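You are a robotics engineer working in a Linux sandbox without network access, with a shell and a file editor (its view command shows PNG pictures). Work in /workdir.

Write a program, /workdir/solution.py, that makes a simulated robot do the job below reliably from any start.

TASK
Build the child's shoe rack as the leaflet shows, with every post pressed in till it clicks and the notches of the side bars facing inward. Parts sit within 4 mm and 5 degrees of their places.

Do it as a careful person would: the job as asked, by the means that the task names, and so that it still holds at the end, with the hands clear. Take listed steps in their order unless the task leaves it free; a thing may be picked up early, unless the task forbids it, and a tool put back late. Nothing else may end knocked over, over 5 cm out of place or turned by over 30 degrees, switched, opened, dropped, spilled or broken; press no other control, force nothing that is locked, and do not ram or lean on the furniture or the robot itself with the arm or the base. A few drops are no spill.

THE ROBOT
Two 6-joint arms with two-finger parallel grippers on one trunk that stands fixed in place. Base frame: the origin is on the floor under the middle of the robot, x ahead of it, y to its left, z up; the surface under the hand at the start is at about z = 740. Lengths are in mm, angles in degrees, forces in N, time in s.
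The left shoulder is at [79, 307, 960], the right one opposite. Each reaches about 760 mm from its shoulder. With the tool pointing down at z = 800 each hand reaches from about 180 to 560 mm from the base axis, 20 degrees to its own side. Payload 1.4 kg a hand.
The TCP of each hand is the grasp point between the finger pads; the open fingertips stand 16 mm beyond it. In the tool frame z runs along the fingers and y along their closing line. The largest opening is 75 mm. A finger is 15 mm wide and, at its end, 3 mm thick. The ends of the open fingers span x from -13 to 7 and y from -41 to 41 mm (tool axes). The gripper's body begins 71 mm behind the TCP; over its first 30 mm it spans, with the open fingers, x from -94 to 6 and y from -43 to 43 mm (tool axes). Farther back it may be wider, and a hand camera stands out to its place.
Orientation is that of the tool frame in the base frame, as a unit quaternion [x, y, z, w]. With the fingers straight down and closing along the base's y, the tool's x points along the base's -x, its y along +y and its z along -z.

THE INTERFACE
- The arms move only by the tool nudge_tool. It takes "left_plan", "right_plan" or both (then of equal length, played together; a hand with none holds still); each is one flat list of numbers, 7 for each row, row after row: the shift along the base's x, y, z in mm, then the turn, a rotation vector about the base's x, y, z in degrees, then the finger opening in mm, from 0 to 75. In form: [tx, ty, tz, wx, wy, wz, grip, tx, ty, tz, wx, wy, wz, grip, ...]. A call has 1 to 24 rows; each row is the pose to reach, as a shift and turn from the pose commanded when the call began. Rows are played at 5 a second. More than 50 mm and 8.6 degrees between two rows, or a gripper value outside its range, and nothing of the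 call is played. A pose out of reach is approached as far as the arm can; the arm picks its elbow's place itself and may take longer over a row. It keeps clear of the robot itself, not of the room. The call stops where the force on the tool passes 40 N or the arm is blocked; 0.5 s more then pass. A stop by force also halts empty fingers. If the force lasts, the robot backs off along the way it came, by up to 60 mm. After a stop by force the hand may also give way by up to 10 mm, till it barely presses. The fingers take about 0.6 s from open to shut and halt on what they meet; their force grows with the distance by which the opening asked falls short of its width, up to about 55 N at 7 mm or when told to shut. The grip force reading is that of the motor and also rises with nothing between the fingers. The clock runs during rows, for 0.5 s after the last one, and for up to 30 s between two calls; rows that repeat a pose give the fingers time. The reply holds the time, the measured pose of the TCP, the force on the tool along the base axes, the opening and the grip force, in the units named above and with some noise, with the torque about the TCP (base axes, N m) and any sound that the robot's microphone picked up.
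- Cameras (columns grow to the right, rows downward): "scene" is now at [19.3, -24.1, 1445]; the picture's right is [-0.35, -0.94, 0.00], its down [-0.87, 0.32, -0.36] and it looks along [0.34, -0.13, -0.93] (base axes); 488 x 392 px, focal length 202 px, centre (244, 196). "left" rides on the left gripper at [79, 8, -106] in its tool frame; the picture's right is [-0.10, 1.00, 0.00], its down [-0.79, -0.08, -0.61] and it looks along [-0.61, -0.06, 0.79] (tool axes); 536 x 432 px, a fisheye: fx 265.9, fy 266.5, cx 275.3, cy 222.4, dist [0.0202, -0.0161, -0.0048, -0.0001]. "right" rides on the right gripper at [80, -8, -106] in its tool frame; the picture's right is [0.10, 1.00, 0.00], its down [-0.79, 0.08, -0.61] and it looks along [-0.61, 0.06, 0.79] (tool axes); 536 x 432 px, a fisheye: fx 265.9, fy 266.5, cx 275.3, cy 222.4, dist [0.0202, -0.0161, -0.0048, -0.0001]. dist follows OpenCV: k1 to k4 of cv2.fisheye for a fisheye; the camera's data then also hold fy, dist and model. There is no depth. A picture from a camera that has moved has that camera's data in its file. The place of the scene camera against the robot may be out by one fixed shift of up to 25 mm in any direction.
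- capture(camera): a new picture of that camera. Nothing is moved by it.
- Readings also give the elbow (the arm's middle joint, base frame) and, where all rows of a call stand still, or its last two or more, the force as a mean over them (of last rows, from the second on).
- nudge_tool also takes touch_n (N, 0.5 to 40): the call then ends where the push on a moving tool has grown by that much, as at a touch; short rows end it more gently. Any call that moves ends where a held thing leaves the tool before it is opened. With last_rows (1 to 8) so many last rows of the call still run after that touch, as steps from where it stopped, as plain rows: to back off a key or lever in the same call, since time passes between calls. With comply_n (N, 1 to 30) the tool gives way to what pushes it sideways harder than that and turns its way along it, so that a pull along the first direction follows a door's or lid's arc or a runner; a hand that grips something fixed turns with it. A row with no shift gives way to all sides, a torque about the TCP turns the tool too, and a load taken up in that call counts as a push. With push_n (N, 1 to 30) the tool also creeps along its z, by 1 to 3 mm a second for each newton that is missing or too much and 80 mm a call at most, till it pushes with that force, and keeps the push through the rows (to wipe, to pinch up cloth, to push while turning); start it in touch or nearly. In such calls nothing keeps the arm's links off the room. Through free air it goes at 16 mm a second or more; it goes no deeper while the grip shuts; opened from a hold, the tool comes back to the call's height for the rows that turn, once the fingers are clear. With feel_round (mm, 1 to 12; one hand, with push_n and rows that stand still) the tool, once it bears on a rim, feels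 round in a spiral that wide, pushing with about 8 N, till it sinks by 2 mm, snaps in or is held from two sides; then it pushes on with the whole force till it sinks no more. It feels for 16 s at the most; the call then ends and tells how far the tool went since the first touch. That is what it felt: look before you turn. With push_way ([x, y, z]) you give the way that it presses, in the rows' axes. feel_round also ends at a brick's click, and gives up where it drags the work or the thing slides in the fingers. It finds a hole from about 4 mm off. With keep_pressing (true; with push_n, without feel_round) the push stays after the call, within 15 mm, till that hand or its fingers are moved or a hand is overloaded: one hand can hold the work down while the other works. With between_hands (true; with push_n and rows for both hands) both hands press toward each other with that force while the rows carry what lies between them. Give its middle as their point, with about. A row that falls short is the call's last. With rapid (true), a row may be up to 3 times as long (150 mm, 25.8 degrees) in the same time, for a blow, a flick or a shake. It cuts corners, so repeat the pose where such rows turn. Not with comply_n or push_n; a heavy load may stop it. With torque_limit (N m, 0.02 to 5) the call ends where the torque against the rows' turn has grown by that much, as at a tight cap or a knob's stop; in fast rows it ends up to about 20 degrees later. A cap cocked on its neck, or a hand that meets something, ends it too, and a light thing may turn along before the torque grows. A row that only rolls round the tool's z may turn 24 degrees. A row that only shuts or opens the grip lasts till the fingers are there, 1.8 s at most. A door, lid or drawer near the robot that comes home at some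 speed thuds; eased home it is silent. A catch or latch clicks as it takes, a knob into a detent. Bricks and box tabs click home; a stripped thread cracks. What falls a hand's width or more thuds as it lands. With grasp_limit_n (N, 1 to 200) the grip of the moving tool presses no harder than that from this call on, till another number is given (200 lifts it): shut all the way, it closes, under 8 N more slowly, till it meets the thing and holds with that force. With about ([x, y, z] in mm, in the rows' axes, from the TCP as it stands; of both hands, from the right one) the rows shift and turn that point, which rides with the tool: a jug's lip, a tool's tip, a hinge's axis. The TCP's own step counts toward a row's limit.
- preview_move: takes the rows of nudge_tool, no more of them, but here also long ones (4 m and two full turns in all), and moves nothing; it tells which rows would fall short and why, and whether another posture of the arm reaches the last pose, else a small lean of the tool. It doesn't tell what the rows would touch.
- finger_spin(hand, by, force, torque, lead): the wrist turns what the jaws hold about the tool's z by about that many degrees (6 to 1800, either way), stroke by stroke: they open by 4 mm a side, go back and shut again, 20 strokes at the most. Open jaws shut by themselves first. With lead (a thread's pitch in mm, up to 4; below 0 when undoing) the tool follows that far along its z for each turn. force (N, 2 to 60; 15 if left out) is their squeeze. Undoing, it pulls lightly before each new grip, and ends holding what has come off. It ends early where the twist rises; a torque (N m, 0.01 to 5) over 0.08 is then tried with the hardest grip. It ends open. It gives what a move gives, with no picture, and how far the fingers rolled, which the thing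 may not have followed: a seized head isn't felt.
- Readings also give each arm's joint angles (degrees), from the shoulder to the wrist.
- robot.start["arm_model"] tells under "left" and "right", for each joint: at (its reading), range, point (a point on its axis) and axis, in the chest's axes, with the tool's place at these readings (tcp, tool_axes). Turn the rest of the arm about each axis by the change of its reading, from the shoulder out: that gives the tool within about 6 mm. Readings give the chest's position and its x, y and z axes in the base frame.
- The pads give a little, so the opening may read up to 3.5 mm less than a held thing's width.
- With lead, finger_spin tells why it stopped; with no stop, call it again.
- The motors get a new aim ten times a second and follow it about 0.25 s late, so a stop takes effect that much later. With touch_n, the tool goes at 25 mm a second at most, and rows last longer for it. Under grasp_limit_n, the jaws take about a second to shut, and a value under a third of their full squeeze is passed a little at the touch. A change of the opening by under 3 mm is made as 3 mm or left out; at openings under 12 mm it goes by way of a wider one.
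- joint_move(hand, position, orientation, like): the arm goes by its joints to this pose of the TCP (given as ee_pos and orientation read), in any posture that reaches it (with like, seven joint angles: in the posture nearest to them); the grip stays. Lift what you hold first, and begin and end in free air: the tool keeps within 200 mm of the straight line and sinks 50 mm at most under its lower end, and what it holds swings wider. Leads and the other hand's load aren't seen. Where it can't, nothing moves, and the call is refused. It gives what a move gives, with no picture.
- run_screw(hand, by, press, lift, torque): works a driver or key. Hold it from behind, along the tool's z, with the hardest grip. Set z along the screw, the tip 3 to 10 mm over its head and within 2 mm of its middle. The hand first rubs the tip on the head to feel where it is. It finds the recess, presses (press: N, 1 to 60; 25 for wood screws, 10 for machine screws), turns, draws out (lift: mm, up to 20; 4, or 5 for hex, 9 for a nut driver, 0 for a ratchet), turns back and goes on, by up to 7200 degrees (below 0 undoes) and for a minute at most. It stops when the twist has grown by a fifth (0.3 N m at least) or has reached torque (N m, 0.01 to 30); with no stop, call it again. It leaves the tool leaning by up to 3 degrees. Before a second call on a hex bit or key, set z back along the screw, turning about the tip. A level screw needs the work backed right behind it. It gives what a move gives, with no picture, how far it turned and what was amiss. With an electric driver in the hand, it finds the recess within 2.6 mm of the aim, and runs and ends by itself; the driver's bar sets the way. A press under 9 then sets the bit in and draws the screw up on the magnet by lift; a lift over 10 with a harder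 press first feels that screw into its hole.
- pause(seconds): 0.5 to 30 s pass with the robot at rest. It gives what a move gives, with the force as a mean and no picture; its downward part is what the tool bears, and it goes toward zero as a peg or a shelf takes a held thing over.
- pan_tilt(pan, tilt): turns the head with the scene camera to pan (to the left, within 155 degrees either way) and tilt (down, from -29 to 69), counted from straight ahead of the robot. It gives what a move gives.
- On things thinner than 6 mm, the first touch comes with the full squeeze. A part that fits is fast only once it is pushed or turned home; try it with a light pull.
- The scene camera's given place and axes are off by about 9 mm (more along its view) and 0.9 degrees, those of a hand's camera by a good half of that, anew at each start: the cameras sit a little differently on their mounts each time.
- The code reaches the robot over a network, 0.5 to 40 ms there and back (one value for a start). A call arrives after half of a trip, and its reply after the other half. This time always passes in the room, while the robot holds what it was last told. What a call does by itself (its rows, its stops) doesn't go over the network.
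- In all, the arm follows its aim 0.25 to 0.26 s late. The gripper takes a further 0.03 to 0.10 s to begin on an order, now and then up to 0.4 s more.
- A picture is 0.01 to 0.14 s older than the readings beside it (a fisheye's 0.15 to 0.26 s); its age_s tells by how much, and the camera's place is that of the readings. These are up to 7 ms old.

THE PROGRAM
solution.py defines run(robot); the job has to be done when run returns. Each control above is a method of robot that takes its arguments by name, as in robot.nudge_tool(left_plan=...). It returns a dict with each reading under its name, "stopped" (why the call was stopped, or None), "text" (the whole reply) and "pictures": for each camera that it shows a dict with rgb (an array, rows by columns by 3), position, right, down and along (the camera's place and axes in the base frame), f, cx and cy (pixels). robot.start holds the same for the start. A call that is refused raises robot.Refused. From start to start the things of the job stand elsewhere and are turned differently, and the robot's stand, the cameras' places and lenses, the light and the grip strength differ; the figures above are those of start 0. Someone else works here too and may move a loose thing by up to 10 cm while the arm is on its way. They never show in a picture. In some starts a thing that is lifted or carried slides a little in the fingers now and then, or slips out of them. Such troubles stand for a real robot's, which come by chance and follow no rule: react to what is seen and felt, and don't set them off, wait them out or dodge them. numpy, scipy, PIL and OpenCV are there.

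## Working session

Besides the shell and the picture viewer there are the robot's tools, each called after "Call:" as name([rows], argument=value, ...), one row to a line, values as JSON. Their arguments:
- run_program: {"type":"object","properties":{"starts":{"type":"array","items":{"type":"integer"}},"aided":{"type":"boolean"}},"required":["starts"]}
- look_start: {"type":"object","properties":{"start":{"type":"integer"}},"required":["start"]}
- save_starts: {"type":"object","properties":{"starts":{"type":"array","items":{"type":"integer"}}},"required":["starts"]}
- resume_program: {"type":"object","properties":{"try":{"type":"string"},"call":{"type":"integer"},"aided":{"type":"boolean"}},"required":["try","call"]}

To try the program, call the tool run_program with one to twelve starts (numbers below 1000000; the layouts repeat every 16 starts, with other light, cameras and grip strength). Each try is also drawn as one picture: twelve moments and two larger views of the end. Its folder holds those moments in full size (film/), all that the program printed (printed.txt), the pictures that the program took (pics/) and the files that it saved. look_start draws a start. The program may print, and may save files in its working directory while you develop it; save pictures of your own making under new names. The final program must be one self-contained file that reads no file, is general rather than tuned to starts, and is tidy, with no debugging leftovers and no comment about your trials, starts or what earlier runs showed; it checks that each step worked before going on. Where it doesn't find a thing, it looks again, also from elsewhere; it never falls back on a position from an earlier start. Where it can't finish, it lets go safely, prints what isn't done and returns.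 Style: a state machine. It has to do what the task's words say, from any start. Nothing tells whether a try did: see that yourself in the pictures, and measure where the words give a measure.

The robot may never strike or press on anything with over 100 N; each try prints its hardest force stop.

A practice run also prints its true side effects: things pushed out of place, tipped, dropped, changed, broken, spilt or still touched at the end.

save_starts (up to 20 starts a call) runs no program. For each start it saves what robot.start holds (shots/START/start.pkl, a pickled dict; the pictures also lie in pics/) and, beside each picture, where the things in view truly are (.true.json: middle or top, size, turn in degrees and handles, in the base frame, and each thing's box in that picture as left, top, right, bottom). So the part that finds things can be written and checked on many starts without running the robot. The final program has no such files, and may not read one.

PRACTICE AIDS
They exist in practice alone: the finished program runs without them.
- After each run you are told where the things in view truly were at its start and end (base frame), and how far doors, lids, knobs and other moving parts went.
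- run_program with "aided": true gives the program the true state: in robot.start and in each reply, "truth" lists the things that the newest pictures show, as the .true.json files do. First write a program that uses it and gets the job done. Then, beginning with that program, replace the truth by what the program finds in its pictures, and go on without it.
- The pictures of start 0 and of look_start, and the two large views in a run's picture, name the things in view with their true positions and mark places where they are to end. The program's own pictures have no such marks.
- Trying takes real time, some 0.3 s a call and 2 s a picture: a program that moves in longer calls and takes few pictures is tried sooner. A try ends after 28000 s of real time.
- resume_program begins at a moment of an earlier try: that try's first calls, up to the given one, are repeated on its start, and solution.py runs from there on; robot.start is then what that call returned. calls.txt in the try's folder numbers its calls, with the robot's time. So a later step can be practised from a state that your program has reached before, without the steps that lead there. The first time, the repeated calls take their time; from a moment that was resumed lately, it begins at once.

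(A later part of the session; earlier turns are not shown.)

```bash
cd /workdir && sed -n 1,330p src/d_sight.py
```

```text
# ---------------------------------------------------------------- pictures

def stand_out(rgb, colour):
    """A number for each pixel that is high on things of the colour and low round them."""
    r, g, b = rgb[..., 0], rgb[..., 1], rgb[..., 2]
    if colour == "teal":
        return 0.9 * np.log(np.maximum(g - r, 0) + 25)
    if colour == "orange":
        return 0.9 * np.log(np.maximum(r - g, 0) + 25)
    if colour == "wood":
        return 0.7 * np.log(np.maximum(r - b, 0) + 30) + 0.3 * np.log(g + 20)
    if colour == "silver":
        return np.log(np.minimum(r, 0.5 * (r + b)) + 20)
    return -1.4 * np.log(np.maximum(np.maximum(r, g), b) + 20)


def sample(image, uv):
    flat = uv.astype(np.float32).reshape(len(uv), -1, 2)
    values = cv2.remap(image, flat[..., 0], flat[..., 1], cv2.INTER_LINEAR, borderMode=cv2.BORDER_REPLICATE)
    return values.reshape(uv.shape[:-1] + image.shape[2:])


class View:
    """One picture with its lens. Points are given in the camera's axes."""

    def __init__(self, name, picture):
        self.name, self.rgb = name, picture["rgb"].astype(np.float32)
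        self.focal = np.array([picture["f"], picture.get("fy", picture["f"])])
        self.centre = np.array([picture["cx"], picture["cy"]]) - 0.5
        self.bend = np.r_[picture["dist"][::-1], 1] if picture.get("model") == "fisheye" else None
        axes = np.array([picture["right"], picture["down"], picture["along"]]).T
        self.given = pose(Rotation.from_matrix(axes).as_matrix(), picture["position"])
        self.open = np.zeros(self.rgb.shape[:2], np.uint8)
        self.open[5:-5, 5:-5] = 1
        self.signals = {}

    def pixels(self, P):
        if self.bend is None:
            return P[..., :2] / np.maximum(P[..., 2:], 1e-3) * self.focal + self.centre
        radius = norm(P[..., :2]) + 1e-9
        angle = np.arctan2(radius, P[..., 2])
        bent = angle * np.polyval(self.bend, np.minimum(angle ** 2, 1.6))
        return P[..., :2] * (bent / radius)[..., None] * self.focal + self.centre

    def cover(self, mask, points, grow):
        """Clears the mask where the hull of the points is seen."""
        hull = cv2.convexHull(np.clip(self.pixels(points), -2000, 2000).astype(np.int32))
        cv2.fillConvexPoly(mask, hull, 0)
        cv2.polylines(mask, [hull], True, 0, 2 * grow)

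    def cover_hand(self, mount, opening):
        """Leaves out the rim of the fisheye and what the camera's own gripper hides."""
        rows, columns = np.indices(self.open.shape)
        self.open[(np.hypot(columns - self.centre[0], rows - self.centre[1]) > 262) | (rows > self.centre[1] + 72)] = 0
        for side, (a, b) in itertools.product((-1, 1), zip(FINGER, FINGER[1:])):
            corners = [(x, side * (opening / 2 + y), z) for z, thickness, _, back in (a, b)
                       for x in (back, FINGER_FRONT) for y in (0, thickness)]
            self.cover(self.open, apply(inv(mount), corners), 5)

    def shows(self, P, mask=None):
        mask = self.open if mask is None else mask
        uv = np.clip(self.pixels(P) + 0.5, 0, np.array(mask.shape[::-1]) - 1).astype(int)
        return mask[uv[..., 1], uv[..., 0]] > 0

    def signal(self, colour):
        if colour not in self.signals:
            self.signals[colour] = cv2.GaussianBlur(stand_out(self.rgb, colour), (0, 0), 1.0)
        return self.signals[colour]

    def slopes(self):
        """How the three colours change to the right and downward."""
        image = cv2.GaussianBlur(np.log(self.rgb + 25), (0, 0), 0.8)
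        return cv2.Sobel(image, -1, 1, 0) / 8, cv2.Sobel(image, -1, 0, 1) / 8

    def contrast(self, uv, normal, colour):
        """How well the picture bears out an outline at these pixels."""
        inside, outside = (sample(self.signal(colour), uv + k * normal) for k in (-2.5, 2.5))
        return np.clip(inside - outside, -0.1, 0.5)

    def linearise(self, X, points, out):
        """For outline points of a thing at X: pixels, outward normals, and how the pixels move with its twist."""
        P, R = apply(X, points), X[:3, :3]
        uv = self.pixels(P)
        shift = np.stack([(self.pixels(P + 0.01 * axis) - uv) / 0.01 for axis in R.T], -1)
        moves = np.concatenate([shift, np.cross(points[:, None], shift)], -1)
        along = (shift @ np.cross(out, points - inv(X)[:3, 3])[..., None])[..., 0]
        normal = unit(along[:, ::-1] * [1, -1])
        normal *= np.sign(np.sum(normal * (shift @ out[..., None])[..., 0], 1))[:, None]
        return uv, normal, moves

    def edges(self, uv, normal, colour, reach):
        """How far out along each normal the colour ends, and whether it does so within reach."""
        def profile(offsets):
            line = uv[:, None] + offsets[..., None] * normal[:, None]
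            return sum(sample(self.rgb, line + k * normal[:, None, ::-1] * [1, -1]) for k in (-1, 0, 1)) / 3
        steps = np.arange(-reach.max() - 3, reach.max() + 6, 0.5)
        fall = -2 * gaussian_filter1d(stand_out(profile(steps[None]), colour), 1.6, axis=1, order=1)
        peak = (fall >= maximum_filter(fall, (1, 3))) & (np.abs(steps) <= reach[:, None]) & (fall > 0.08)
        merit = np.minimum(fall, 0.25) * np.exp(-0.5 * (steps / reach[:, None]) ** 2) + 0.2 * fall
        best = np.argmax(np.where(peak, merit, -9), 1)
        offset = steps[best]
        near = profile(offset[:, None] + np.arange(-2, 2.1, 0.5))
        step = near[:, :1] - near[:, -1:]
        inside = np.sum((near - near[:, -1:]) * step, 2) / (np.sum(step ** 2, 2) + 1e-3)
        return offset + np.clip(np.clip(inside, -0.2, 1.2).sum(1) / 2 - 2.25, -1, 1), peak.any(1)

    def rod_sides(self, X, points, side, doubt):
        """How far a rod is off to the side at its first and last points in view, how well it shows, and mm per pixel.

        A glossy rod may be lighter or darker than what is behind it; but it has two sharp edges, and is even all along.
        """
        def pixel_step(way):
            return self.pixels(apply(X, axis + way / 2)) - self.pixels(apply(X, axis - way / 2))
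        axis, radius = points * UP, np.abs(points[0] @ side)
        pixel = 1 / np.median(norm(pixel_step(side)))
        step = max(pixel / 4, 0.2)
        reach = int(min(3 * np.sqrt(doubt.diagonal().max()) + pixel, 25) / step)
        middle, half = reach + int((radius + 6 * pixel) / step), round(radius / step)
        strip = self.pixels(apply(X, axis[:, None] + np.arange(-middle, middle + 1)[:, None] * step * side))
        (dx, dy), tangent = (sample(slope, strip) for slope in self.slopes), unit(pixel_step(UP))[:, None]
        across, along = norm(dx * tangent[..., 1:] - dy * tangent[..., :1]), norm(dx * tangent[..., :1] + dy * tangent[..., 1:])
        sharp = np.maximum(across - gaussian_filter1d(across, 2 * pixel / step, axis=1), 0)
        edge = gaussian_filter1d(sharp / (sharp + 0.03), pixel / step / 2, axis=1)
        uneven = uniform_filter1d(along / (along + 0.06), max(1, int((2 * radius - 3 * pixel) / step)), axis=1)
        shifts = np.stack(np.meshgrid(*[np.arange(-reach, reach + 1)] * 2), -1).reshape(-1, 2)
        oddness = np.sum(shifts @ np.linalg.inv(doubt) * shifts, 1) * step ** 2
        shifts, oddness = shifts[oddness < 12], oddness[oddness < 12]
        share = (points[:, 2] - points[:, 2].min()) / np.ptp(points[:, 2])
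        rows, columns = np.arange(len(points)), middle + np.round(shifts @ [1 - share, share]).astype(int)
        inward = [np.sign(points @ side).astype(int) * (half - round(k * pixel / step)) for k in (0, 0.5, 1)]
        score = np.max([edge[rows, columns + k].mean(1) for k in inward], 0) - uneven[rows, columns].mean(1) / 4
        best = np.argmax(score - 0.025 * oddness)
        return shifts[best] * step, score[best], pixel

    def rod_end(self, X, rim, reach):
        """How far along its z a rod's end is from this rim; NaN if it isn't clear within so many mm.

        Whatever the rod mirrors, it looks alike all along; so the first sharp change on the way out is its end.
        """
        way = np.sign(rim[0, 2]) * UP
        pixel = 1 / norm(np.diff(self.pixels(apply(X, [rim[0], rim[0] + way])), axis=0))[0]
        reach = min(2 + reach / pixel, 25)
        steps = np.arange(-reach - 10, reach + 3, 0.25)
        lines = apply(X, rim[:, None] + (pixel * steps[:, None] - BEVEL) * way)
        change = gaussian_filter1d(np.log(sample(self.rgb, self.pixels(lines)) + 20), 3, axis=1, order=1)
        change = np.mean(np.tanh(10 * norm(change)), 0)
        sharp = (change >= maximum_filter(change, 9)) & (change > max(0.2, 0.5 * change.max()))
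        first = steps[np.argmax(sharp)]
        clear = sharp.any() and abs(first) <= reach and pixel < 2 and self.shows(lines).mean() > 0.9
        return first * pixel * way[2] if clear else np.nan


class Fit:
    """A thing's pose in a camera's axes, what the picture tells about it, and the share of its outline that was met."""

    def __init__(self, X, information, slope, share, count):
        self.pose, self.information, self.slope, self.share, self.count = X, information, slope, share, count


class Sight:
    """Lays the outlines of the things over the edges in a picture, and finds things that are not known."""

    def __init__(self, belief):
        self.belief = belief
        self.random = np.random.default_rng(0)

    def view(self, name, picture):
        view = View(name, picture)
        if name in HANDS:
            view.cover_hand(self.belief.mounts[name], self.belief.opening[name])
        else:
            self.belief.head_at(view.given)
        return view

    def surroundings(self, name, but=(), camera=None):
        """The arms and the things that may stand in the way, in the camera's axes."""
        back = inv(self.belief.camera(name) if camera is None else camera)
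        things = [(t.kind, back @ self.belief.where(t)) for t in self.belief.known() if t not in but]
        arms = np.vstack([self.belief.arm(hand) for hand in HANDS if hand != name])
        return things, moved_balls(back, arms) + [0, 0, 0, 3]

    @staticmethod
    def unhidden(points, beside, colour, things, arms):
        """Which points are in plain view, with nothing of like colour behind the points beside them."""
        rays, far = unit(np.vstack([points, beside])), np.tile(norm(points), 2)
        outer = np.arange(len(rays)) >= len(points)
        depth = cast_balls(arms, np.zeros(3), rays).min(1)
        bad = (depth < far) | (outer & np.isfinite(depth) & (colour == "black"))
        for kind, X in things:
            eye, turned_rays = inv(X)[:3, 3], rays @ X[:3, :3]
            near = np.flatnonzero(np.isfinite(cast_balls(kind.shape.ball[None] + [0, 0, 0, 4], eye, turned_rays)))
            if len(near):
                depth = kind.shape.cast(eye, turned_rays[near])
                alike = np.isfinite(depth) & (kind.colour == colour)
                if colour == "black":
                    alike |= kind.shape.shows_hole(eye, turned_rays[near])
                bad[near] |= (depth < far[near] - 0.5) | (outer[near] & alike)
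        return ~bad.reshape(2, -1).any(0)

    def outline(self, view, kind, X, surroundings):
        points, out = kind.shape.outline(inv(X)[:3, 3], view.focal[0])
        P = apply(X, points)
        pixel = out @ X[:3, :3].T * norm(P)[:, None] / view.focal[0]
        keep = np.flatnonzero(view.shows(P))
        keep = keep[self.unhidden((P - pixel)[keep], (P + 3 * pixel)[keep], kind.colour, *surroundings)]
        return points[keep], out[keep]

    def search(self, view, kind, X, doubt, points, out):
        """Tries poses within the doubt for the best contrast across the outline.

        First come tries at random, far and wide and then near by; then tries along each of the thing's axes.
        """
        def scattered(width):
            width = width * (sizes > 0.8)
            return width * self.random.uniform(-1, 1, (int(np.clip(np.prod(np.maximum(1, width * sizes)), 40, 12000)), 6))
        every = max(1, len(points) // 100)
        uv, normal, moves = view.linearise(X, points[::every], out[::every])
        root = np.linalg.cholesky(doubt)
        _, sizes, ways = np.linalg.svd((normal[:, None] @ moves)[:, 0] @ root / np.sqrt(len(uv)), full_matrices=False)
        if sizes[0] < 1.2:
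            return X
        twists, near, best = ways @ root.T, np.minimum(1, 2.5 / sizes), np.zeros(6)
        slides = np.vstack([np.outer(np.linspace(-4, 4, 41), way) for way in unit(np.linalg.inv(twists)[:3])])
        for steps in (scattered(2.8), scattered(near), slides, scattered(near)):
            tries = best + np.vstack([np.zeros(6), steps])
            there = uv + (tries @ twists @ moves.reshape(-1, 6).T).reshape(len(tries), -1, 2)
            best = tries[np.argmax(view.contrast(there, normal, kind.colour).mean(1) - 0.002 * np.sum(tries ** 2, 1))]
        return X @ twist(best @ twists)

    def fit(self, view, kind, start, doubt, surroundings, own=False):
        """The pose near start at which the outline meets the picture's edges; None if too little of it is in view.

        Three more unknowns tell how much wider it looks than it is. A hand sees its own load only roughly, end on.
        """
        doubt = doubt + spread(0.05, 0.02)
        points, out = self.outline(view, kind, start, surroundings)
        if len(points) < 12:
            return None
        if kind.round:
            return self.fit_rod(view, kind, start, doubt, points, not own)
        X = self.search(view, kind, start, doubt, points, out)
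        prior, H = np.diag(np.repeat([0.0, 3.0], [6, 3])), None
        prior[:6, :6] = np.linalg.inv(doubt)
        for _ in range(3):
            points, out = self.outline(view, kind, X, surroundings)
            if len(points) < 12:
                return None
            uv, normal, moves = view.linearise(X, points, out)
            J = np.c_[(normal[:, None] @ moves)[:, 0], np.ones(len(uv)), (uv - uv.mean(0)) / norm(uv.std(0))]
            unsure = np.linalg.inv(prior + (J.T @ J / len(J) if H is None else H / 20))
            reach = np.clip(1.5 + 1.5 * np.sqrt(np.sum(J @ unsure * J, 1)), 2, 18)
            offset, found = view.edges(uv, normal, kind.colour, reach)
            x, away = np.zeros(9), np.r_[local(start, X), 0, 0, 0]
            for scale in (2, 1, 0.5, 0, 0):
                residual = offset - J @ x
                weight = found * 4 * min(1, 80 / len(uv)) / (1 + (residual / (0.7 + scale * reach / 3)) ** 2) ** 2
                H = J.T @ (weight[:, None] * J)
                x = np.linalg.solve(H + prior, J.T @ (weight * offset) - prior @ away)
            X = X @ twist(x[:6])
        residual = offset - J @ x
        information = H[:6, :6] - H[:6, 6:] @ np.linalg.solve((H + prior)[6:, 6:], H[6:, :6])
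        floor = spread(1.2, 4) if own else spread(0.2, 0.4 / norm(np.ptp(points, axis=0)) / DEG)
        floor = carried(floor, at(*points.mean(0)), np.eye(4)) * max(1, norm(apply(X, points).mean(0)) / view.focal[0]) ** 2
        blunt = np.linalg.inv(np.eye(6) + information @ floor)
        share = np.mean(found & (np.abs(residual) < 1.2))
        return Fit(X, blunt @ information, -blunt @ J[:, :6].T @ (weight * residual), share, len(J))

    @staticmethod
    def fit_rod(view, kind, X, doubt, points, ends):
        """Fits a rod by its sides, and by those ends whose faces don't mirror the light into the camera."""
        eye, rim = inv(X)[:3, 3], np.abs(points[:, 2]) >= kind.length / 2
        side, sides = unit(np.cross(UP, eye)), points[~rim]
        if len(sides) < 12:
            return None
        J = np.array([np.r_[side, np.cross(z * UP, side)] for z in (sides[:, 2].min(), sides[:, 2].max())])
        offsets, score, pixel = view.rod_sides(X, sides, side, J @ doubt @ J.T + 0.3 * np.eye(2))
        noise = np.full(2, (0.3 + 0.4 * pixel) * (1 + (kind is RAIL)) * max(1, 0.6 / max(score, 0.1)))

        def best_twist():
            return doubt @ J.T @ np.linalg.solve(J @ doubt @ J.T + np.diag(noise ** 2), offsets)
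        aside = X @ twist(best_twist())
        for end in (points[rim & (points[:, 2] * way > 0)] for way in (-1, 1) if ends):
            if len(end) > 2 and (kind is RAIL or np.sign(end[0, 2]) * eye[2] < kind.length / 2):
                square = unit(np.cross(side, end.mean(0) - eye))
                row = np.r_[square, np.cross(end.mean(0), square)]
                shift = view.rod_end(aside, end, 3 * np.sqrt(row @ doubt @ row) / abs(square[2]))
                if np.isfinite(shift):
                    offsets = np.r_[offsets, shift * square[2] + row @ local(X, aside)]
                    J, noise = np.vstack([J, row]), np.r_[noise, (0.5 + pixel) * (1 + (kind is RAIL))]
        x, weighted = best_twist(), J.T / noise ** 2
        return Fit(X @ twist(x), weighted @ J, -weighted @ (offsets - J @ x), score / 0.7, len(points))

    def fit_known(self, view, thing):
        """Fits a thing near where it is believed to be; if that goes poorly, allows for greater errors where it helps."""
        def attempt():
            X = inv(belief.camera(view.name)) @ belief.where(thing)
            doubt = belief.doubt(thing, belief.camera_moves(view.name))
            return self.fit(view, thing.kind, X, doubt, surroundings, thing.hand == view.name)
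        belief, surroundings = self.belief, self.surroundings(view.name, [thing])
        fit, narrow = attempt(), belief.P.copy()
        poor = 0.35 if thing.kind.round else 0.75
        if not fit or fit.count < 25 or fit.share > poor or thing.kind.round and thing.base or view.name in ("scene", thing.hand):
            return fit
        belief.jolt(view.name, 2.5)
        belief.unsettle(thing.base or thing, 2)
        wider = attempt()
        if wider and wider.share > 0.55 and wider.share * min(wider.count, fit.count) > (fit.share + 0.15) * fit.count:
            return wider
        belief.P = narrow
        return fit

    def follow(self, view, thing):
        """Refines a known thing's pose, and counts whether it was seen or missed.

        A rail in the air or on the rack mirrors too much to be made out.
        """
        belief = self.belief
        if thing.kind is RAIL and (thing.hand or thing.base is belief.shelf):
            return None
        fit = self.fit_known(view, thing)
        if fit and fit.share > self.least_share(thing):
            belief.observe_thing(view.name, thing, fit)
            thing.seen, thing.misses = thing.seen + 1, 0
            if thing.kind in BARS and not thing.built and abs(thing.side) < 2:
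                self.tell_side(view, thing, fit.pose)
        elif fit and fit.count > (90 if thing.kind is SHELF else 25) and (fit.share < 0.35 or thing.misses):
            thing.misses += 1
        return fit
```

```bash
cd /workdir && sed -n 330,590p src/d_sight.py
```

```text
    @staticmethod
    def least_share(thing):
        """How much of its outline a thing has to show. A shelf that is off by one slat still shows over half of it."""
        return max(0.5, 0.78 - 0.02 * thing.misses) if thing.kind is SHELF and thing.misses else 0.5

    def follow_all(self, view, things):
        """Follows the things, the largest in the picture first and rods last, since the first steady the camera's pose."""
        back = inv(self.belief.camera(view.name))

        def prominence(thing):
            P = apply(back @ self.belief.where(thing), thing.kind.shape.points)
            size = np.sum(view.shows(P) * thing.kind.shape.step / norm(P))
            return not thing.kind.round, size * (0.3 if thing.kind in STORES else 1)
        return {thing: self.follow(view, thing) for thing in sorted(things, key=prominence, reverse=True)}

    def follow_known(self, view):
        """Follows all things. Where several are missed at once, it is the arm that is not where it was believed to be."""
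        belief = self.belief
        misses = {thing: thing.misses for thing in belief.known()}
        fits = self.follow_all(view, misses)
        missed = [t.misses > misses[t] for t, fit in fits.items() if fit and not (t.base or t.hand or t.kind.round)]
        if sum(missed) > 1 and np.mean(missed) >= 0.5:
            belief.distrust(view.name)
            for thing in misses:
                thing.misses = misses[thing]
            self.follow_all(view, misses)

    def tell_side(self, view, bar, X):
        """Weighs on which side a bar's notches are, by which way round its faces explain the shading better."""
        grid = np.stack(np.meshgrid(np.arange(-8, 8.1, 1), np.arange(-52, 52.1, 1.3), [32.5]), -1).reshape(-1, 3)
        P = apply(X, grid)
        P = P[view.shows(P)]
        P = P[self.unhidden(P, P, None, *self.surroundings(view.name, [bar]))]
        if len(P) < 500:
            return
        shade, left_over = np.log(sample(view.rgb, view.pixels(P)[None])[0].max(1) + 20), []
        for T in (X, X @ turn("z", 180)):
            eye, rays = inv(T)[:3, 3], unit(P) @ T[:3, :3]
            hit = eye + rays * np.minimum(bar.kind.shape.cast(eye, rays), 1e4)[:, None]
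            face = np.select([norm(hit) > 200, hit[:, 2] > 33.6, np.abs(hit[:, 0]) > 9.1, np.abs(hit[:, 2] - 19) < 0.1,
                              np.abs(hit[:, 0] + 6) < 0.1], range(5), 5)
            means = np.bincount(face, shade) / np.maximum(np.bincount(face), 1)
            left_over.append(np.mean((shade - means[face]) ** 2))
        bar.side += np.log(left_over[1] / left_over[0]) * len(P) / len(grid)
        if bar.side < 0:
            bar.side = -bar.side
            self.belief.turn_round(bar)

    def bareness(self, view, bar, rail, place):
        """How much of the bar's colour shows where the end of a seated rail would hide it: a list of one value or none.

        The rail mirrors that colour in places; so the palest line along it counts.
        """
        def cast(shape, T):
            return shape.cast(inv(T)[:3, 3], rays @ T[:3, :3])

        def tint(P):
            r, g, _ = sample(view.rgb, view.pixels(P)).T
            return ((g - r) / (g + r + 20)).T * (1 if bar.kind.colour == "teal" else -1)
        back = inv(self.belief.camera(view.name))
        B, X = back @ bar.pose, back @ place
        way, side = np.sign(apply(inv(X), B[:3, 3])[2]) * UP, unit(np.cross(UP, inv(X)[:3, 3]))
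        lines = apply(X, np.arange(-4, 5)[:, None, None] * side + np.arange(130, 158)[:, None] * way)
        rays = unit(lines.reshape(-1, 3))
        front, behind = cast(RAIL.shape, X), cast(bar.kind.shape, B)
        P = rays * np.minimum(front, 1e4)[:, None]
        telling = view.shows(P) & (front < behind) & np.isfinite(behind)
        telling &= np.isinf(cast(Rod(7.5, 340), back @ shifted(place, 14 * UP)))
        telling &= self.unhidden(P, P, None, *self.surroundings(view.name, [bar, rail]))
        telling = telling.reshape(len(lines), -1)
        telling &= telling.sum(1)[:, None] >= 8
        face = apply(B, [(9.2, y, z) for y in range(-58, 59, 2) for z in (11, 15)])
        face, used = face[view.shows(face)], telling.any(1)
        if used.sum() < 6 or len(np.unique(view.pixels(lines[telling]).round(), axis=0)) < 25 or not len(face):
            return []
        full = np.percentile(tint(face[None]), 70)
        return [np.min((tint(lines) * telling).sum(1)[used] / telling.sum(1)[used]) / full] if full > 0.08 else []

    def from_above(self, view, height, xs, ys):
        """Pixels of a level grid over the table, and its points in the camera's axes."""
        grid = np.stack(np.meshgrid(xs, ys, [TABLE + height], indexing="ij"), -1)[:, :, 0]
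        P = apply(inv(self.belief.camera(view.name)), grid)
        return view.pixels(P), P

    def bare(self, view, thing):
        """Mask of the pixels that no other thing and no arm accounts for."""
        mask, (things, arms) = view.open.copy(), self.surroundings(view.name, self.belief.group(thing))
        for kind, X in things:
            points = apply(X, kind.shape.points)
            if view.shows(points).any():
                view.cover(mask, points, 2)
        for x, y, z, r in arms[arms[:, 2] > arms[:, 3]]:
            view.cover(mask, apply(aligned(UP, unit([x, y, z])), RING * r) + [x, y, z], 1)
        return mask

    def candidates(self, view, thing, depths):
        """Places and headings on the table at which a blob of the thing's colour and size lies, the clearest first."""
        kind = thing.kind
        cell = 2.5 if kind.round else 4.0
        xs, ys = np.arange(*depths, cell), np.arange(-700, 700, cell)
        uv, P = self.from_above(view, 12 if kind.round else 24, xs, ys)
        usable = view.shows(P, self.bare(view, thing)) & (norm(P) < (1100 if view.name == "scene" else 520))
        if usable.sum() < 500:
            return []
        values = sample(view.signal(kind.colour), uv)
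        values = np.clip(values - np.median(values[usable]), -0.2, 0.8) * usable.astype(np.float32)
        offsets = np.arange(-int(kind.shape.ball[3] / cell) - 6, 1) * cell
        offsets = np.stack(np.meshgrid(*[np.r_[offsets, -offsets[-2::-1]]] * 2, indexing="ij"), -1)
        headings, responses = np.arange(0, 180, 2 if kind is RAIL else 5), []
        for angle in headings:
            plan = offsets @ turn("z", angle)[:2, :2]
            beyond = np.min([(np.abs(plan - box[:2]) - box[2:]).max(2) for box in kind.footprint], 0)
            inner, ring = (beyond < 0) * 1.0, (np.abs(beyond - 9) < 5) * 1.0
            responses.append(cv2.filter2D(values, -1, inner / inner.sum() - ring / ring.sum(), borderType=cv2.BORDER_CONSTANT))
        best, which = np.max(responses, 0), np.argmax(responses, 0)
        peaks = np.argwhere((best == maximum_filter(best, int(44 / cell))) & (best > 0.17))
        return [(xs[i], ys[j], headings[which[i, j]]) for i, j in sorted(peaks, key=lambda p: -best[tuple(p)])[:8]]

    def locate(self, view, thing, x, y, angle):
        """The best fit of the thing, lying in any of its ways, near a place on the table: score, fit and resting pose."""
        belief, kind, fits = self.belief, thing.kind, []
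        back, frame = inv(belief.camera(view.name)), at(x, y, TABLE) @ turn("z", angle)
        others, arms = self.surroundings(view.name, belief.group(thing))
        riders = [(rider.kind, back @ frame @ inv(thing.pose) @ rider.pose) for rider in belief.group(thing)[1:]]
        surroundings = others + riders, arms
        for rest in kind.rests:
            A = adjoint(inv(frame @ rest)) @ belief.camera_moves(view.name)
            doubt = np.linalg.inv(np.linalg.inv(A @ belief.P @ A.T) + np.linalg.inv(spread(4, 1)))
            doubt += carried(self.lying_doubt(kind, 10), frame, frame @ rest)
            fit = self.fit(view, kind, back @ frame @ rest, doubt, surroundings)
            if fit and kind is RAIL:
                X = self.slide(view, fit.pose)
                fit = None if X is None else self.fit(view, kind, X, spread(1.5, 0.3), surroundings)
            if fit and fit.count > 30 and view.shows(apply(fit.pose, kind.ends)).all():
                fits.append((fit.share - 0.08 * (rest is not kind.rests[0]), fit, frame, rest))
            if fits and fits[0][0] > 0.85:
                break
        return max(fits, key=lambda f: f[0], default=(0,))

    @staticmethod
    def slide(view, X):
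        """Moves a rail along itself to where the bright line in the picture ends; None if that has no clear end."""
        z, length = np.arange(-300, 301), int(RAIL.length)
        lines = apply(X, z[:, None, None] * UP + np.outer([0, -10, 10], unit(np.cross(UP, inv(X)[:3, 3]))))
        values, shown = sample(view.signal("silver"), view.pixels(lines)), view.shows(lines[:, 0])
        ridge = (np.clip(values[:, 0] - values[:, 1:].mean(1), 0, 0.4) - 0.15) * shown
        rise = 8 * gaussian_filter1d(values[:, 0], 2.5, order=1) * shown
        ends = np.clip([rise[:-length], -rise[length:]], 0, 0.6)
        best = np.argmax(np.convolve(ridge, np.ones(length + 1), "valid") / 20 + ends.sum(0))
        return X @ at(0, 0, z[best] + length / 2) if ends[:, best].max() > 0.3 else None

    @staticmethod
    def lying_doubt(kind, mm):
        height = 2 if kind.round else 0.2
        return spread([mm, mm, height], [0.1, 0.08 * height + 0.1, min(8, 0.8 * mm / kind.length / DEG)])

    def discover(self, view, depths):
        """Looks, between two values of x, for the things that have no pose or have twice not been found at it."""
        belief = self.belief
        for kind in [SHELF] if view.name == "scene" else [SHELF, *BARS, BLOCK, HOLDER, POST, RAIL]:
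            store = next((t for t in belief.of(*STORES) if STORES[t.kind][0] is kind), None)
            if store and store.pose is None:
                continue
            if store:
                self.restock(view, store)
            missing = [t for t in belief.of(kind) if t.pose is None
                       or (t.misses > 1 and not (t.base or t.hand or kind in STORES))]
            if not missing:
                continue
            finds = [self.locate(view, missing[0], *place) for place in self.candidates(view, missing[0], depths)]
            least = 0.65 if kind.width else self.least_share(missing[0])
            for _, fit, frame, rest in sorted((f for f in finds if f[0] > least), key=lambda f: -f[0]):
                if not missing or self.taken(missing[0], belief.camera(view.name) @ fit.pose):
                    continue
                thing = missing[0]
                belief.put(thing, frame @ rest, carried(self.lying_doubt(kind, 40), frame, frame @ rest))
                belief.observe_thing(view.name, thing, fit)
                thing.side = 0.0
                if kind not in STORES or self.stock(view, thing):
                    self.follow_all(view, belief.group(missing.pop(0)))

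    def shows_in(self, view, part, T):
        """The share of a part's outline that the picture shows at T; None if too little would be in view."""
        X = inv(self.belief.camera(view.name)) @ T
        fit = self.fit(view, part.kind, X, spread(1, 0.3), self.surroundings(view.name, [part]))
        return fit.share if fit and fit.count > 20 else None

    def stock(self, view, store):
        """Fills the post block or the rail holder; where the picture doesn't show the parts, it was something else."""
        belief, (kind, slots, doubt) = self.belief, STORES[store.kind]
        for part, slot in zip(belief.of(kind), slots):
            belief.put(part, store.pose @ slot, doubt, store)
        shares = [share for part in belief.of(kind) if (share := self.shows_in(view, part, part.pose)) is not None]
        if len(shares) < 4 or np.median(shares) < 0.45:
            for thing in belief.group(store):
                belief.lose(thing)
        return store.pose is not None

    def restock(self, view, store):
        """Looks for missing posts or rails in the free places of their store."""
        kind, slots, doubt = STORES[store.kind]
        for T in store.pose @ np.array(slots):
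            part = next((t for t in self.belief.of(kind) if t.pose is None), None)
            if part and not self.taken(part, T, store) and (self.shows_in(view, part, T) or 0) > 0.7:
                self.belief.put(part, T, doubt, store)

    def taken(self, thing, T, but=None):
        """Whether another thing already fills the place."""
        points = apply(T, thing.kind.balls[:, :3])
        return any(np.mean(t.kind.solid.distance(apply(inv(self.belief.where(t)), points)) < 4) > 0.15
                   for t in self.belief.known() if t is not but and t not in self.belief.group(thing))

    def back_of_table(self, view):
        """Where the window begins, and how far to the left the leaflet goes that leans against it."""
        def step(lines, places):
            profile = np.ma.median(lines, 0)
            rise = gaussian_filter1d(profile.filled(profile.min()), 2.0, order=1)
            return places[np.argmax(rise >= 0.6 * rise.max()) + 2]
        x, y = self.belief.shelf.pose[:2, 3]
        xs, ys = np.arange(x + 110, x + 340, 2.5), np.arange(y - 330, y + 600, 2.5)
        uv, P = self.from_above(view, 0, xs, ys)
        mask, back = np.ones_like(view.open), inv(self.belief.camera(view.name))
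        for thing in self.belief.known():
            view.cover(mask, apply(back @ thing.pose, thing.kind.shape.points), 1)
        light = np.ma.masked_array(sample(view.signal("silver"), uv), ~view.shows(P, mask))
        window = step(light[:, ys > y + 150].T, xs)
        strip = light[(xs > window - LEAFLET_LEAN) & (xs < window - 15)]
        return np.array([window, step(strip[:, ys < y + 130][:, ::-1], ys[ys < y + 130][::-1])])

    def find_fingers(self, hand, views):
        """Measures how the camera sits on its hand from the open fingers, which stay put in all its pictures."""
        view, edges = views[0], finger_edges()
        images = [cv2.GaussianBlur(np.sqrt(v.rgb + 10), (0, 0), 0.8) for v in views]
        slopes = [(cv2.Sobel(image, -1, 1, 0) / 8, cv2.Sobel(image, -1, 0, 1) / 8) for image in images]

        def strength(uv, normal, used):
            return np.mean([np.minimum(norm(sample(dx, uv) * normal[..., :1] + sample(dy, uv) * normal[..., 1:]), 0.8)
                            for dx, dy in used], 0)
        points, tangents = edges.reshape(-1, 3), np.gradient(edges, axis=1).reshape(-1, 3)
        start = inv(MOUNTS[hand])
        out = unit(np.cross(tangents, points - MOUNTS[hand][:3, 3]))
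        normal = view.linearise(start, points, out)[1]
        shifts = np.array(list(itertools.product(np.arange(-9, 9.1, 0.9), np.arange(-9, 9.1, 0.9), range(-20, 21, 2))))
        uv = view.pixels(apply(start, points[::3]) + shifts[:, None])
        X = shifted(start, shifts[np.minimum(strength(uv, normal[::3], slopes[:3]), 0.45).mean(1).argmax()])
        for reach in (3, 2.5, 2, 1.5, 1.5):
            uv, normal, moves = view.linearise(X, points, out)
            steps = np.arange(-reach, reach + 0.01, 0.125)
            profile = strength(uv[:, None] + steps[:, None] * normal[:, None], normal[:, None], slopes)
            offset = steps[profile.argmax(1)]
            weight = (np.abs(offset) < reach) * (profile.max(1) > 0.2) / (1 + (3 * offset / reach) ** 2)
            J = (normal[:, None] @ moves)[:, 0] @ adjoint(inv(X))
            H, prior = J.T @ (weight[:, None] * J), np.linalg.inv(spread(10, 0.35))
            x = np.linalg.solve(H + prior, J.T @ (weight * offset) + prior @ local(inv(start), inv(X)))
            X = twist(x) @ X
        if weight.mean() > 0.3:
            blunt = np.linalg.inv(np.eye(6) + H @ spread(np.array([1.2, 1.2, 2.5]) / len(views) ** 1.5, 0.1))
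            self.belief.observe_mount(hand, inv(X), blunt @ H, blunt @ J.T @ (weight * (offset - J @ x)))
        return weight.mean() > 0.3
```

```bash
cd /workdir && cat src/b_shapes.py | sed -n 100,260p; cat src/c_belief.py
```

```text
class Rod(Shape):
    """A rod along z. Its outline is made of its two sides and of the near rims of its ends."""

    def __init__(self, radius, length):
        super().__init__(tubes=[(0, 0, -length / 2, length / 2, radius)])
        self.radius, self.half = radius, length / 2

    def outline(self, eye, focal):
        toward = unit(eye * [1, 1, 0])
        side = np.cross(UP, toward)
        axis = spaced((3 - self.half) * UP, (self.half - 3) * UP, self.half / 24)
        points, out = [axis + self.radius * side, axis - self.radius * side], [0 * axis + side, 0 * axis - side]
        for end in (-UP, UP):
            across = np.linspace(-0.55, 0.55, 6)[:, None]
            facing = across * side + np.sqrt(1 - across ** 2) * toward
            points.append(self.radius * facing + self.half * end)
            square = unit(np.cross(np.cross(UP, facing), points[-1] - eye))
            out.append(square * np.sign(square @ end)[:, None])
        return np.vstack(points), np.vstack(out)


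# ---------------------------------------------------------------- the parts, as the leaflet's kit has them

SOCKET_X, SOCKET_Y, NOTCH_PITCH = 155.0, 72.0, 40.5
SOCKETS = [(x, y) for x in (-SOCKET_X, SOCKET_X) for y in (-SOCKET_Y, SOCKET_Y)]
POST_MIDDLE, STOREY, BAR_FOOT, RAIL_MIDDLE = 67.0, 122.0, 108.0, 134.0
GROOVES = np.arange(-100, 101, 40)
BEVEL = 1.3
LEAFLET_LEAN, LEAFLET_HEIGHT = 65.0, 260.0


class Kind:
    """A kind of thing: its shape and colour, its long axis, and the ways in which it can lie on the table.

    Its footprint is made of rectangles (x, y, half length, half breadth); its solid is a plainer shape to keep clear of.
    """

    def __init__(self, name, shape, colour, axis, rests, width=0.0, weight=0.0, footprint=None, solid=None):
        self.name, self.shape, self.colour, self.rests = name, shape, colour, rests
        self.width, self.weight = width, weight
        self.axis = np.eye(3)["xyz".index(axis)]
        self.round = isinstance(shape, Rod)
        size = shape.high - shape.low
        self.length, self.breadth = size @ self.axis, np.median(size)
        self.ends = shape.ball[:3] + np.outer([-0.5, 0.5], self.axis * (self.length - self.breadth))
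        self.balls = np.array([np.r_[p, self.breadth / 2] for p in np.linspace(*self.ends, int(self.length / 16))])
        self.solid = solid or shape
        self.footprint = np.array(footprint or [(0, 0, self.length / 2, self.breadth / 2)])


def bar_shape(capped):
    """A side bar along y; its notches open upward and toward +x."""
    cuts = [-61] + [y + d for y in (-NOTCH_PITCH, 0, NOTCH_PITCH) for d in (-7.25, 7.25)] + [61]
    boxes = [(-9.2, 9.2, -61, 61, 8.4, 19), (-9.2, -6, -61, 61, 19, 33.7)]
    boxes += [(-6, 9.2, y0, y1, 19, 33.7) for y0, y1 in zip(cuts[::2], cuts[1::2])]
    ends = (-SOCKET_Y, SOCKET_Y)
    if capped:
        return Shape(boxes, [(0, y, 0, 31.5, 12.5) for y in ends], [(0, y, 30, 12.9, 8.4) for y in ends], step=3)
    return Shape(boxes, [(0, y, 0, 40, 12.5) for y in ends], holes=[(0, y, 40, 11) for y in ends], step=3)


def shelf_shape():
    boxes = [(x - 9, x + 9, -62.5, 62.5, 4.5, 19.5) for x in (-SOCKET_X, SOCKET_X)]
    boxes += [(-150, 150, y - 11.5, y + 11.5, 11.5, 17.5) for y in np.arange(-1.5, 2) * 32.1]
    return Shape(boxes, [(x, y, 7, 26, 13) for x, y in SOCKETS], holes=[(x, y, 26, 11) for x, y in SOCKETS], step=7)


def holder_shape():
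    boxes = [(x - 10, x + 10, -118, 118, 0, 12) for x in (-110, 110)] + [(-100, 100, -12, 12, 0, 7.4)]
    boxes += [(x - 10, x + 10, y - 2.9, y + 2.9, 12, 17.8) for x in (-110, 110) for y in np.r_[GROOVES - 9.6, GROOVES + 9.6]]
    return Shape(boxes, step=7)


def bar_rests(height):
    lying = [at(0, 0, 12.5) @ turn("z", -90) @ turn("y", roll) @ at(0, 0, -height / 2) for roll in (90, -90)]
    return [turn("z", -90)] + lying


SHELF = Kind("shelf", shelf_shape(), "teal", "x", [np.eye(4)])
BLOCK = Kind("post block", Shape([(-46.3, 46.3, -100, 100, 0, 30)], step=6), "wood", "y", [turn("z", -90)])
HOLDER = Kind("rail holder", holder_shape(), "wood", "x", [np.eye(4)],
              footprint=[(-110, 0, 10, 118), (110, 0, 10, 118), (0, 0, 100, 12)],
              solid=Shape([(-120, -100, -118, 118, 0, 18), (100, 120, -118, 118, 0, 18), (-100, 100, -12, 12, 0, 7.4)]))
POST = Kind("post", Rod(8, 118), "black", "z", [at(0, 0, 8) @ turn("y", 90)], 16, 0.25)
RAIL = Kind("rail", Rod(6, 320), "silver", "z", [at(0, 0, 6) @ turn("y", 90)], 12, 0.6)
MIDDLE_BAR = Kind("middle bar", bar_shape(False), "teal", "y", bar_rests(40), 18.4, 0.4)
TOP_BAR = Kind("top bar", bar_shape(True), "orange", "y", bar_rests(38), 18.4, 0.4)
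BARS = (MIDDLE_BAR, TOP_BAR)
KIT = [SHELF, BLOCK, HOLDER] + [POST] * 8 + [MIDDLE_BAR] * 2 + [TOP_BAR] * 2 + [RAIL] * 6
SEATED = spread(0.3, 0.3)
STORES = {BLOCK: (POST, [at(x, y, POST_MIDDLE) for x in (-25, 25) for y in (-75, -25, 25, 75)], spread([0.4, 0.4, 0.3], 0.6)),
          HOLDER: (RAIL, [at(0, y, 18) @ turn("y", 90) for y in GROOVES], spread([0.2, 0.5, 0.5], 0.1))}


# ---------------------------------------------------------------- the robot's own shape

MOUNTS = {"left": pose(expm(np.radians([-28.44, -31.35, 91.78])), [78.85, 7.82, -105.57]),
          "right": pose(expm(np.radians([-30.6, -27.74, 81.11])), [79.26, -7.82, -106.42])}
FINGER = np.array([  # z, thickness, bevel of the inner face, x of the back edge
    [-71, 10, 3, -50], [-45, 22, 2.9, -50], [-42, 20.24, 2.78, -47.77], [-32, 16.14, 2.15, -40.6],
    [-20, 11.09, 1.43, -32.88], [-9, 6.84, 0.8, -26.06], [-2, 5.71, 0.31, -21.54], [6, 4.24, 0.05, -15.89],
    [13, 3.13, 0.11, -9.23], [16, 2.79, 0, -6.4]])
FINGER_FRONT = 5.7
WIDE = 75.0


def finger_at(z):
    return [np.interp(z, FINGER[:, 0], FINGER[:, i]) for i in (1, 2, 3)]


def finger_edges():
    """The three edges of each wide open finger that its camera sees."""
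    z = np.r_[15.5, 15, 14, np.arange(13, -42, -1.5)]
    thickness, bevel, back = finger_at(z)
    front = FINGER_FRONT + 0 * z
    return np.array([np.c_[x, side * (WIDE / 2 + y), z] for side in (-1, 1)
                     for x, y in ((front, thickness), (front, bevel), (back, 0 * z))])


@functools.lru_cache(maxsize=None)
def hand_balls(opening):
    """Balls (x, y, z, r) in tool axes that fill the hand, and the room that each is to be given."""
    balls = []
    for side, z in itertools.product((-1, 1), (14.4, 7, -2, -11, -21, -33, -46, -61)):
        thickness, _, back = finger_at(z)
        r = thickness / 2 + 0.2
        balls += [(x, side * (opening + thickness) / 2, z, r, max(0, -z / 12))
                  for x in np.linspace(back + r, FINGER_FRONT - r, 3)]
    balls += [(x, y, -86, 17, 8) for x in (-79, -56, -32, -9) for y in (-28, 0, 28)]
    balls += [(-44, 0, z, 36, 12) for z in (-125, -160, -195)]
    balls += [(15, 0, -112, 12, 8), (40, 0, -120, 12, 8), (65, 0, -126, 12, 8), (86, 0, -115, 21, 8)]
    return np.array(balls)[:, :4], np.array(balls)[:, 4]


def moved_balls(T, balls):
    centres = apply(T, balls[:, :3])
    return np.concatenate([centres, np.broadcast_to(balls[:, 3:], centres.shape[:-1] + (1,))], -1)


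def ball_gaps(a, b):
    """The least gap between two sets of balls."""
    squares = np.sum(a[..., None, :3] ** 2, -1) + np.sum(b[..., None, :, :3] ** 2, -1)
    squares = squares - 2 * a[..., :3] @ np.swapaxes(b[..., :3], -1, -2)
    return (np.sqrt(np.maximum(squares, 0)) - a[..., 3:] - b[..., None, :, 3]).min((-2, -1))


LINK_BALLS, UPPER_ARM = 14, 7


def arm_balls(kin, q, opening):
    """The balls of the hand and then, from the wrist to the foot, those of the links; with their room."""
    points, axes = kin.joint_lines(q)
    shoulder, elbow, wrist, yaw = (points[..., i, :] for i in (1, 2, 3, 4))
    centres = [yaw, yaw - 35 * axes[..., 4, :]] + [wrist + k * (elbow - wrist) for k in (0, 0.2, 0.4, 0.6, 0.8)]
    centres += [elbow + k * (shoulder - elbow) for k in (0, 0.2, 0.4, 0.6, 0.8, 1)] + [shoulder - 40 * UP]
    radii = np.array([42, 38, 44, 40, 45, 50, 55, 55, 45, 42, 42, 42, 50, 50.0])
    links = np.concatenate([np.stack(centres, -2), np.broadcast_to(radii[:, None], q.shape[:-1] + (LINK_BALLS, 1))], -1)
    balls, room = hand_balls(round(opening))
    return np.concatenate([moved_balls(kin.forward(q), balls), links], -2), np.r_[room, [15] * LINK_BALLS]
# ---------------------------------------------------------------- what is believed about the arms and the things

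class Thing:
    """One thing of the kit. Its pose is None while it is not found, and counts from the tool while it is held."""

    def __init__(self, kind, slot):
        self.kind, self.slot = kind, slot
        self.pose = self.hand = self.base = None
        self.built = False
        self.side = 0.0
        self.seen = self.misses = self.searches = 0
        self.last_seen = np.array([400.0, 300.0])


class Belief:
    """A Kalman filter over the errors of both arms' joints, the cameras' mounts and the poses of the things.

    A joint truly stands at its reading plus an offset, its play, its sag under the arm's weight and a slow drift.
    """

    PLAY = np.array([0.22, 0.16, 0.1, 0.08, 0.12, 0.1]) * DEG
    SAG = np.array([0, 0.1, 0.1, 0.5, 0.5, 0]) * DEG
    USUAL_TORQUE = np.array([0, 7, 5.5, 0.5, 0, 0])
    DRIFT = np.array([0.12, 0.12, 0.15, 0.15, 0.15, 0.15]) * DEG

    def __init__(self, start):
        self.kin = {hand: Kinematics(start, hand) for hand in HANDS}
        self.joints = {"left": slice(0, 24), "right": slice(24, 48)}
        self.lenses = {"left": slice(48, 54), "right": slice(54, 60), "scene": slice(60, 66)}
        self.things = [Thing(kind, slice(66 + 6 * i, 72 + 6 * i)) for i, kind in enumerate(KIT)]
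        self.shelf = self.things[0]
        self.size = self.things[-1].slot.stop
        self.P = np.zeros((self.size, self.size))
        self.errors = {hand: np.r_[np.zeros(6), self.PLAY, self.SAG, np.zeros(6)] for hand in HANDS}
        self.mounts = dict(MOUNTS, scene=np.eye(4))
        self.q, self.lean, self.opening = {}, {}, {}
        for hand in HANDS:
            deviations = np.r_[np.full(6, 1.8 * DEG), np.full(6, 0.06 * DEG), 0.7 * self.SAG, self.DRIFT]
            self.P[self.joints[hand], self.joints[hand]] = np.diag(deviations ** 2)
            self.P[self.lenses[hand], self.lenses[hand]] = spread([2.5, 2.5, 7], 0.35)

    def of(self, *kinds):
        return [t for t in self.things if t.kind in kinds]

    def known(self):
        return [t for t in self.things if t.pose is not None]

    def held(self, hand):
        return next((t for t in self.things if t.hand == hand), None)

    def group(self, thing):
        """The thing and all that stands in it."""
        return [thing] + [t for t in self.known() if t.base is thing]

    # The arms.

    def moved(self, hand, q, lean, opening):
        """Takes new joint readings, and the side (-1 to 1) toward which each joint was last driven."""
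        if hand in self.q:
            keep = np.exp(-norm(q - self.q[hand]) / (60 * DEG))
            drift = np.arange(self.size)[self.joints[hand]][18:]
            self.errors[hand][18:] *= keep
            self.P[drift] *= keep
            self.P[:, drift] *= keep
            self.P[drift, drift] += (1.02 - keep ** 2) * self.DRIFT ** 2 + (0.04 * DEG * (lean - self.lean[hand])) ** 2
        self.q[hand], self.lean[hand], self.opening[hand] = q, lean, opening

    def jolt(self, hand, size=1.0):
        """The arm is bent by a touch, or springs back from one."""
        drift = np.arange(self.size)[self.joints[hand]][18:]
        self.P[drift, drift] += (size * self.DRIFT) ** 2

    def distrust(self, hand):
        offsets = np.arange(self.size)[self.joints[hand]][:6]
        self.P[offsets, offsets] += (0.8 * DEG) ** 2

    def head_at(self, T):
        slot = self.lenses["scene"]
        self.mounts["scene"], self.P[slot], self.P[:, slot] = T, 0, 0
        self.P[slot, slot] = spread(16, 0.7)

    def error_terms(self, hand, q, lean):
        sag = self.kin[hand].weight_torque(q) - self.USUAL_TORQUE
        return np.hstack([np.eye(6), np.diag(-lean), np.diag(sag), np.eye(6)])

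    def joint_error(self, hand, q, lean):
        return self.error_terms(hand, q, lean) @ self.errors[hand]

    def angles(self, hand):
        return self.q[hand] + self.joint_error(hand, self.q[hand], self.lean[hand])

    def tool(self, hand):
        return self.kin[hand].forward(self.angles(hand))

    def arm(self, hand):
        return arm_balls(self.kin[hand], self.angles(hand), self.opening[hand])[0]

    # Poses, and how they move (as twists in the base frame) with the filter's state.

    def camera(self, name):
        return self.tool(name) @ self.mounts[name] if name in HANDS else self.mounts[name]

    def where(self, thing):
        return self.tool(thing.hand) @ thing.pose if thing.hand else thing.pose

    def hand_moves(self, hand):
        moves = np.zeros((6, self.size))
        if hand in HANDS:
            terms = self.error_terms(hand, self.q[hand], self.lean[hand])
            moves[:, self.joints[hand]] = self.kin[hand].jacobian(self.angles(hand), np.zeros(3)) @ terms
        return moves

    def camera_moves(self, name):
        moves = self.hand_moves(name)
        moves[:, self.lenses[name]] = adjoint(self.camera(name))
        return moves

    def thing_moves(self, thing):
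        moves = self.hand_moves(thing.hand)
        moves[:, thing.slot] = adjoint(self.where(thing))
        return moves

    def doubt(self, thing, moves):
        """Covariance of the thing's pose, in its own axes, against something that moves as given."""
        A = adjoint(inv(self.where(thing))) @ (self.thing_moves(thing) - moves)
        return A @ self.P @ A.T

    # Measurements.

    def observe(self, residual, information, slope):
        """Weighs in a cost r' H r / 2 + slope' r; residual() gives the twist r and its derivative by the state."""
        total = np.zeros(self.size)
        for _ in range(3):
            r, A = residual()
            PA = self.P @ A.T
            gain = PA @ np.linalg.inv(np.eye(6) + information @ A @ PA)
            step = -gain @ (information @ (r - A @ total) + slope) - total
            total += step
            for hand in HANDS:
                self.errors[hand] += step[self.joints[hand]]
            for name, slot in self.lenses.items():
                self.mounts[name] = self.mounts[name] @ twist(step[slot])
            for thing in self.known():
                thing.pose = thing.pose @ twist(step[thing.slot])
            if np.abs(A @ step)[:3].max() < 1.5 and np.abs(A @ step)[3:].max() < 0.5 * DEG:
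                break
        self.P -= gain @ information @ PA.T
        self.P = (self.P + self.P.T) / 2

    def observe_thing(self, name, thing, fit):
        def residual():
            T = self.where(thing)
            moves = self.thing_moves(thing) - self.camera_moves(name)
            return local(self.camera(name) @ fit.pose, T), adjoint(inv(T)) @ moves
        self.observe(residual, fit.information, fit.slope)

    def observe_mount(self, hand, mount, information, slope):
        self.observe(lambda: (local(mount, self.mounts[hand]), np.eye(self.size)[self.lenses[hand]]), information, slope)

    # Things that are moved.

    def derive(self, thing, A, noise):
        """From now on the thing's error is A times the state, plus noise."""
        rows = A @ self.P
        self.P[thing.slot], self.P[:, thing.slot] = rows, rows.T
        self.P[thing.slot, thing.slot] = rows @ A.T + noise

    def put(self, thing, T, noise, base=None):
        """Sets a thing, with all that stands in it, down at T: by itself or fixed to a base."""
        riders = [(rider, inv(thing.pose) @ rider.pose) for rider in self.group(thing)[1:]]
        thing.pose, thing.hand, thing.base, thing.misses = T, None, base, 0
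        moves = self.thing_moves(base) if base else np.zeros((6, self.size))
        self.derive(thing, adjoint(inv(T)) @ moves, noise)
        for rider, seat in riders:
            self.put(rider, T @ seat, SEATED, thing)

    def loosen(self, thing, frame, covariance):
        """The thing, with all that stands in it, may have moved by a twist in the axes of the frame."""
        A = np.zeros((self.size, 6))
        for member in self.group(thing):
            A[member.slot] = adjoint(inv(self.where(member)) @ frame)
        self.P += A @ covariance @ A.T

    def unsettle(self, thing, size=1.0):
        """Allows for a thing having slid: between the jaws if it is held, else on what it stands on."""
        if thing.hand:
            frame, doubt = self.tool(thing.hand), spread([3, 0.2, 3], [0.3, 3, 0.3])
            doubt += carried(spread([0, 0, 4], 0), np.eye(4), frame)
        else:
            frame, doubt = at(*thing.pose[:3, 3]), spread([2, 2, 0.02], [0.01, 0.01, 150 / thing.kind.length])
        self.loosen(thing, frame, doubt * size ** 2)

    def hand_to(self, thing, hand):
        """The thing stays where it is, and rides with the hand (or, for None, with nothing) from now on."""
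        T = self.where(thing)
        self.derive(thing, adjoint(inv(T)) @ (self.thing_moves(thing) - self.hand_moves(hand)), 0)
        thing.pose, thing.hand, thing.base = inv(self.tool(hand)) @ T if hand else T, hand, None

    def clamp(self, thing):
        """The jaws have centred the held thing and laid it against their faces."""
        R, y = thing.pose[:3, :3], np.array([0, 1.0, 0])
        if thing.kind.round:
            T = aligned(R[:, 2], unit(R[:, 2] * [1, 0, 1])) @ thing.pose
        else:
            face = R[:, 0] if abs(R[1, 0]) > abs(R[1, 2]) else R[:, 2]
            T = aligned(face, np.sign(face[1]) * y) @ thing.pose
        thing.pose = shifted(T, -y * apply(T, thing.kind.shape.ball[:3])[1])
        A = adjoint(thing.pose)
        free = np.linalg.solve(A, np.diag([1, 0, 1, 0, 1, 0]) @ A)
        noise = carried(spread([1, 0.25, 1], [0.3, 1.5, 0.3]), np.eye(4), thing.pose)
        self.derive(thing, free @ np.eye(self.size)[thing.slot], noise)

    def turn_round(self, thing):
        """A bar's notches are on its other side."""
        thing.pose = thing.pose @ turn("z", 180)
        self.derive(thing, adjoint(turn("z", 180)) @ np.eye(self.size)[thing.slot], 0)

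    def lose(self, thing):
        thing.last_seen, thing.searches = self.where(thing)[:2, 3], 0
        thing.pose = thing.hand = thing.base = None
        thing.built, thing.side, thing.misses = False, 0.0, 0
```

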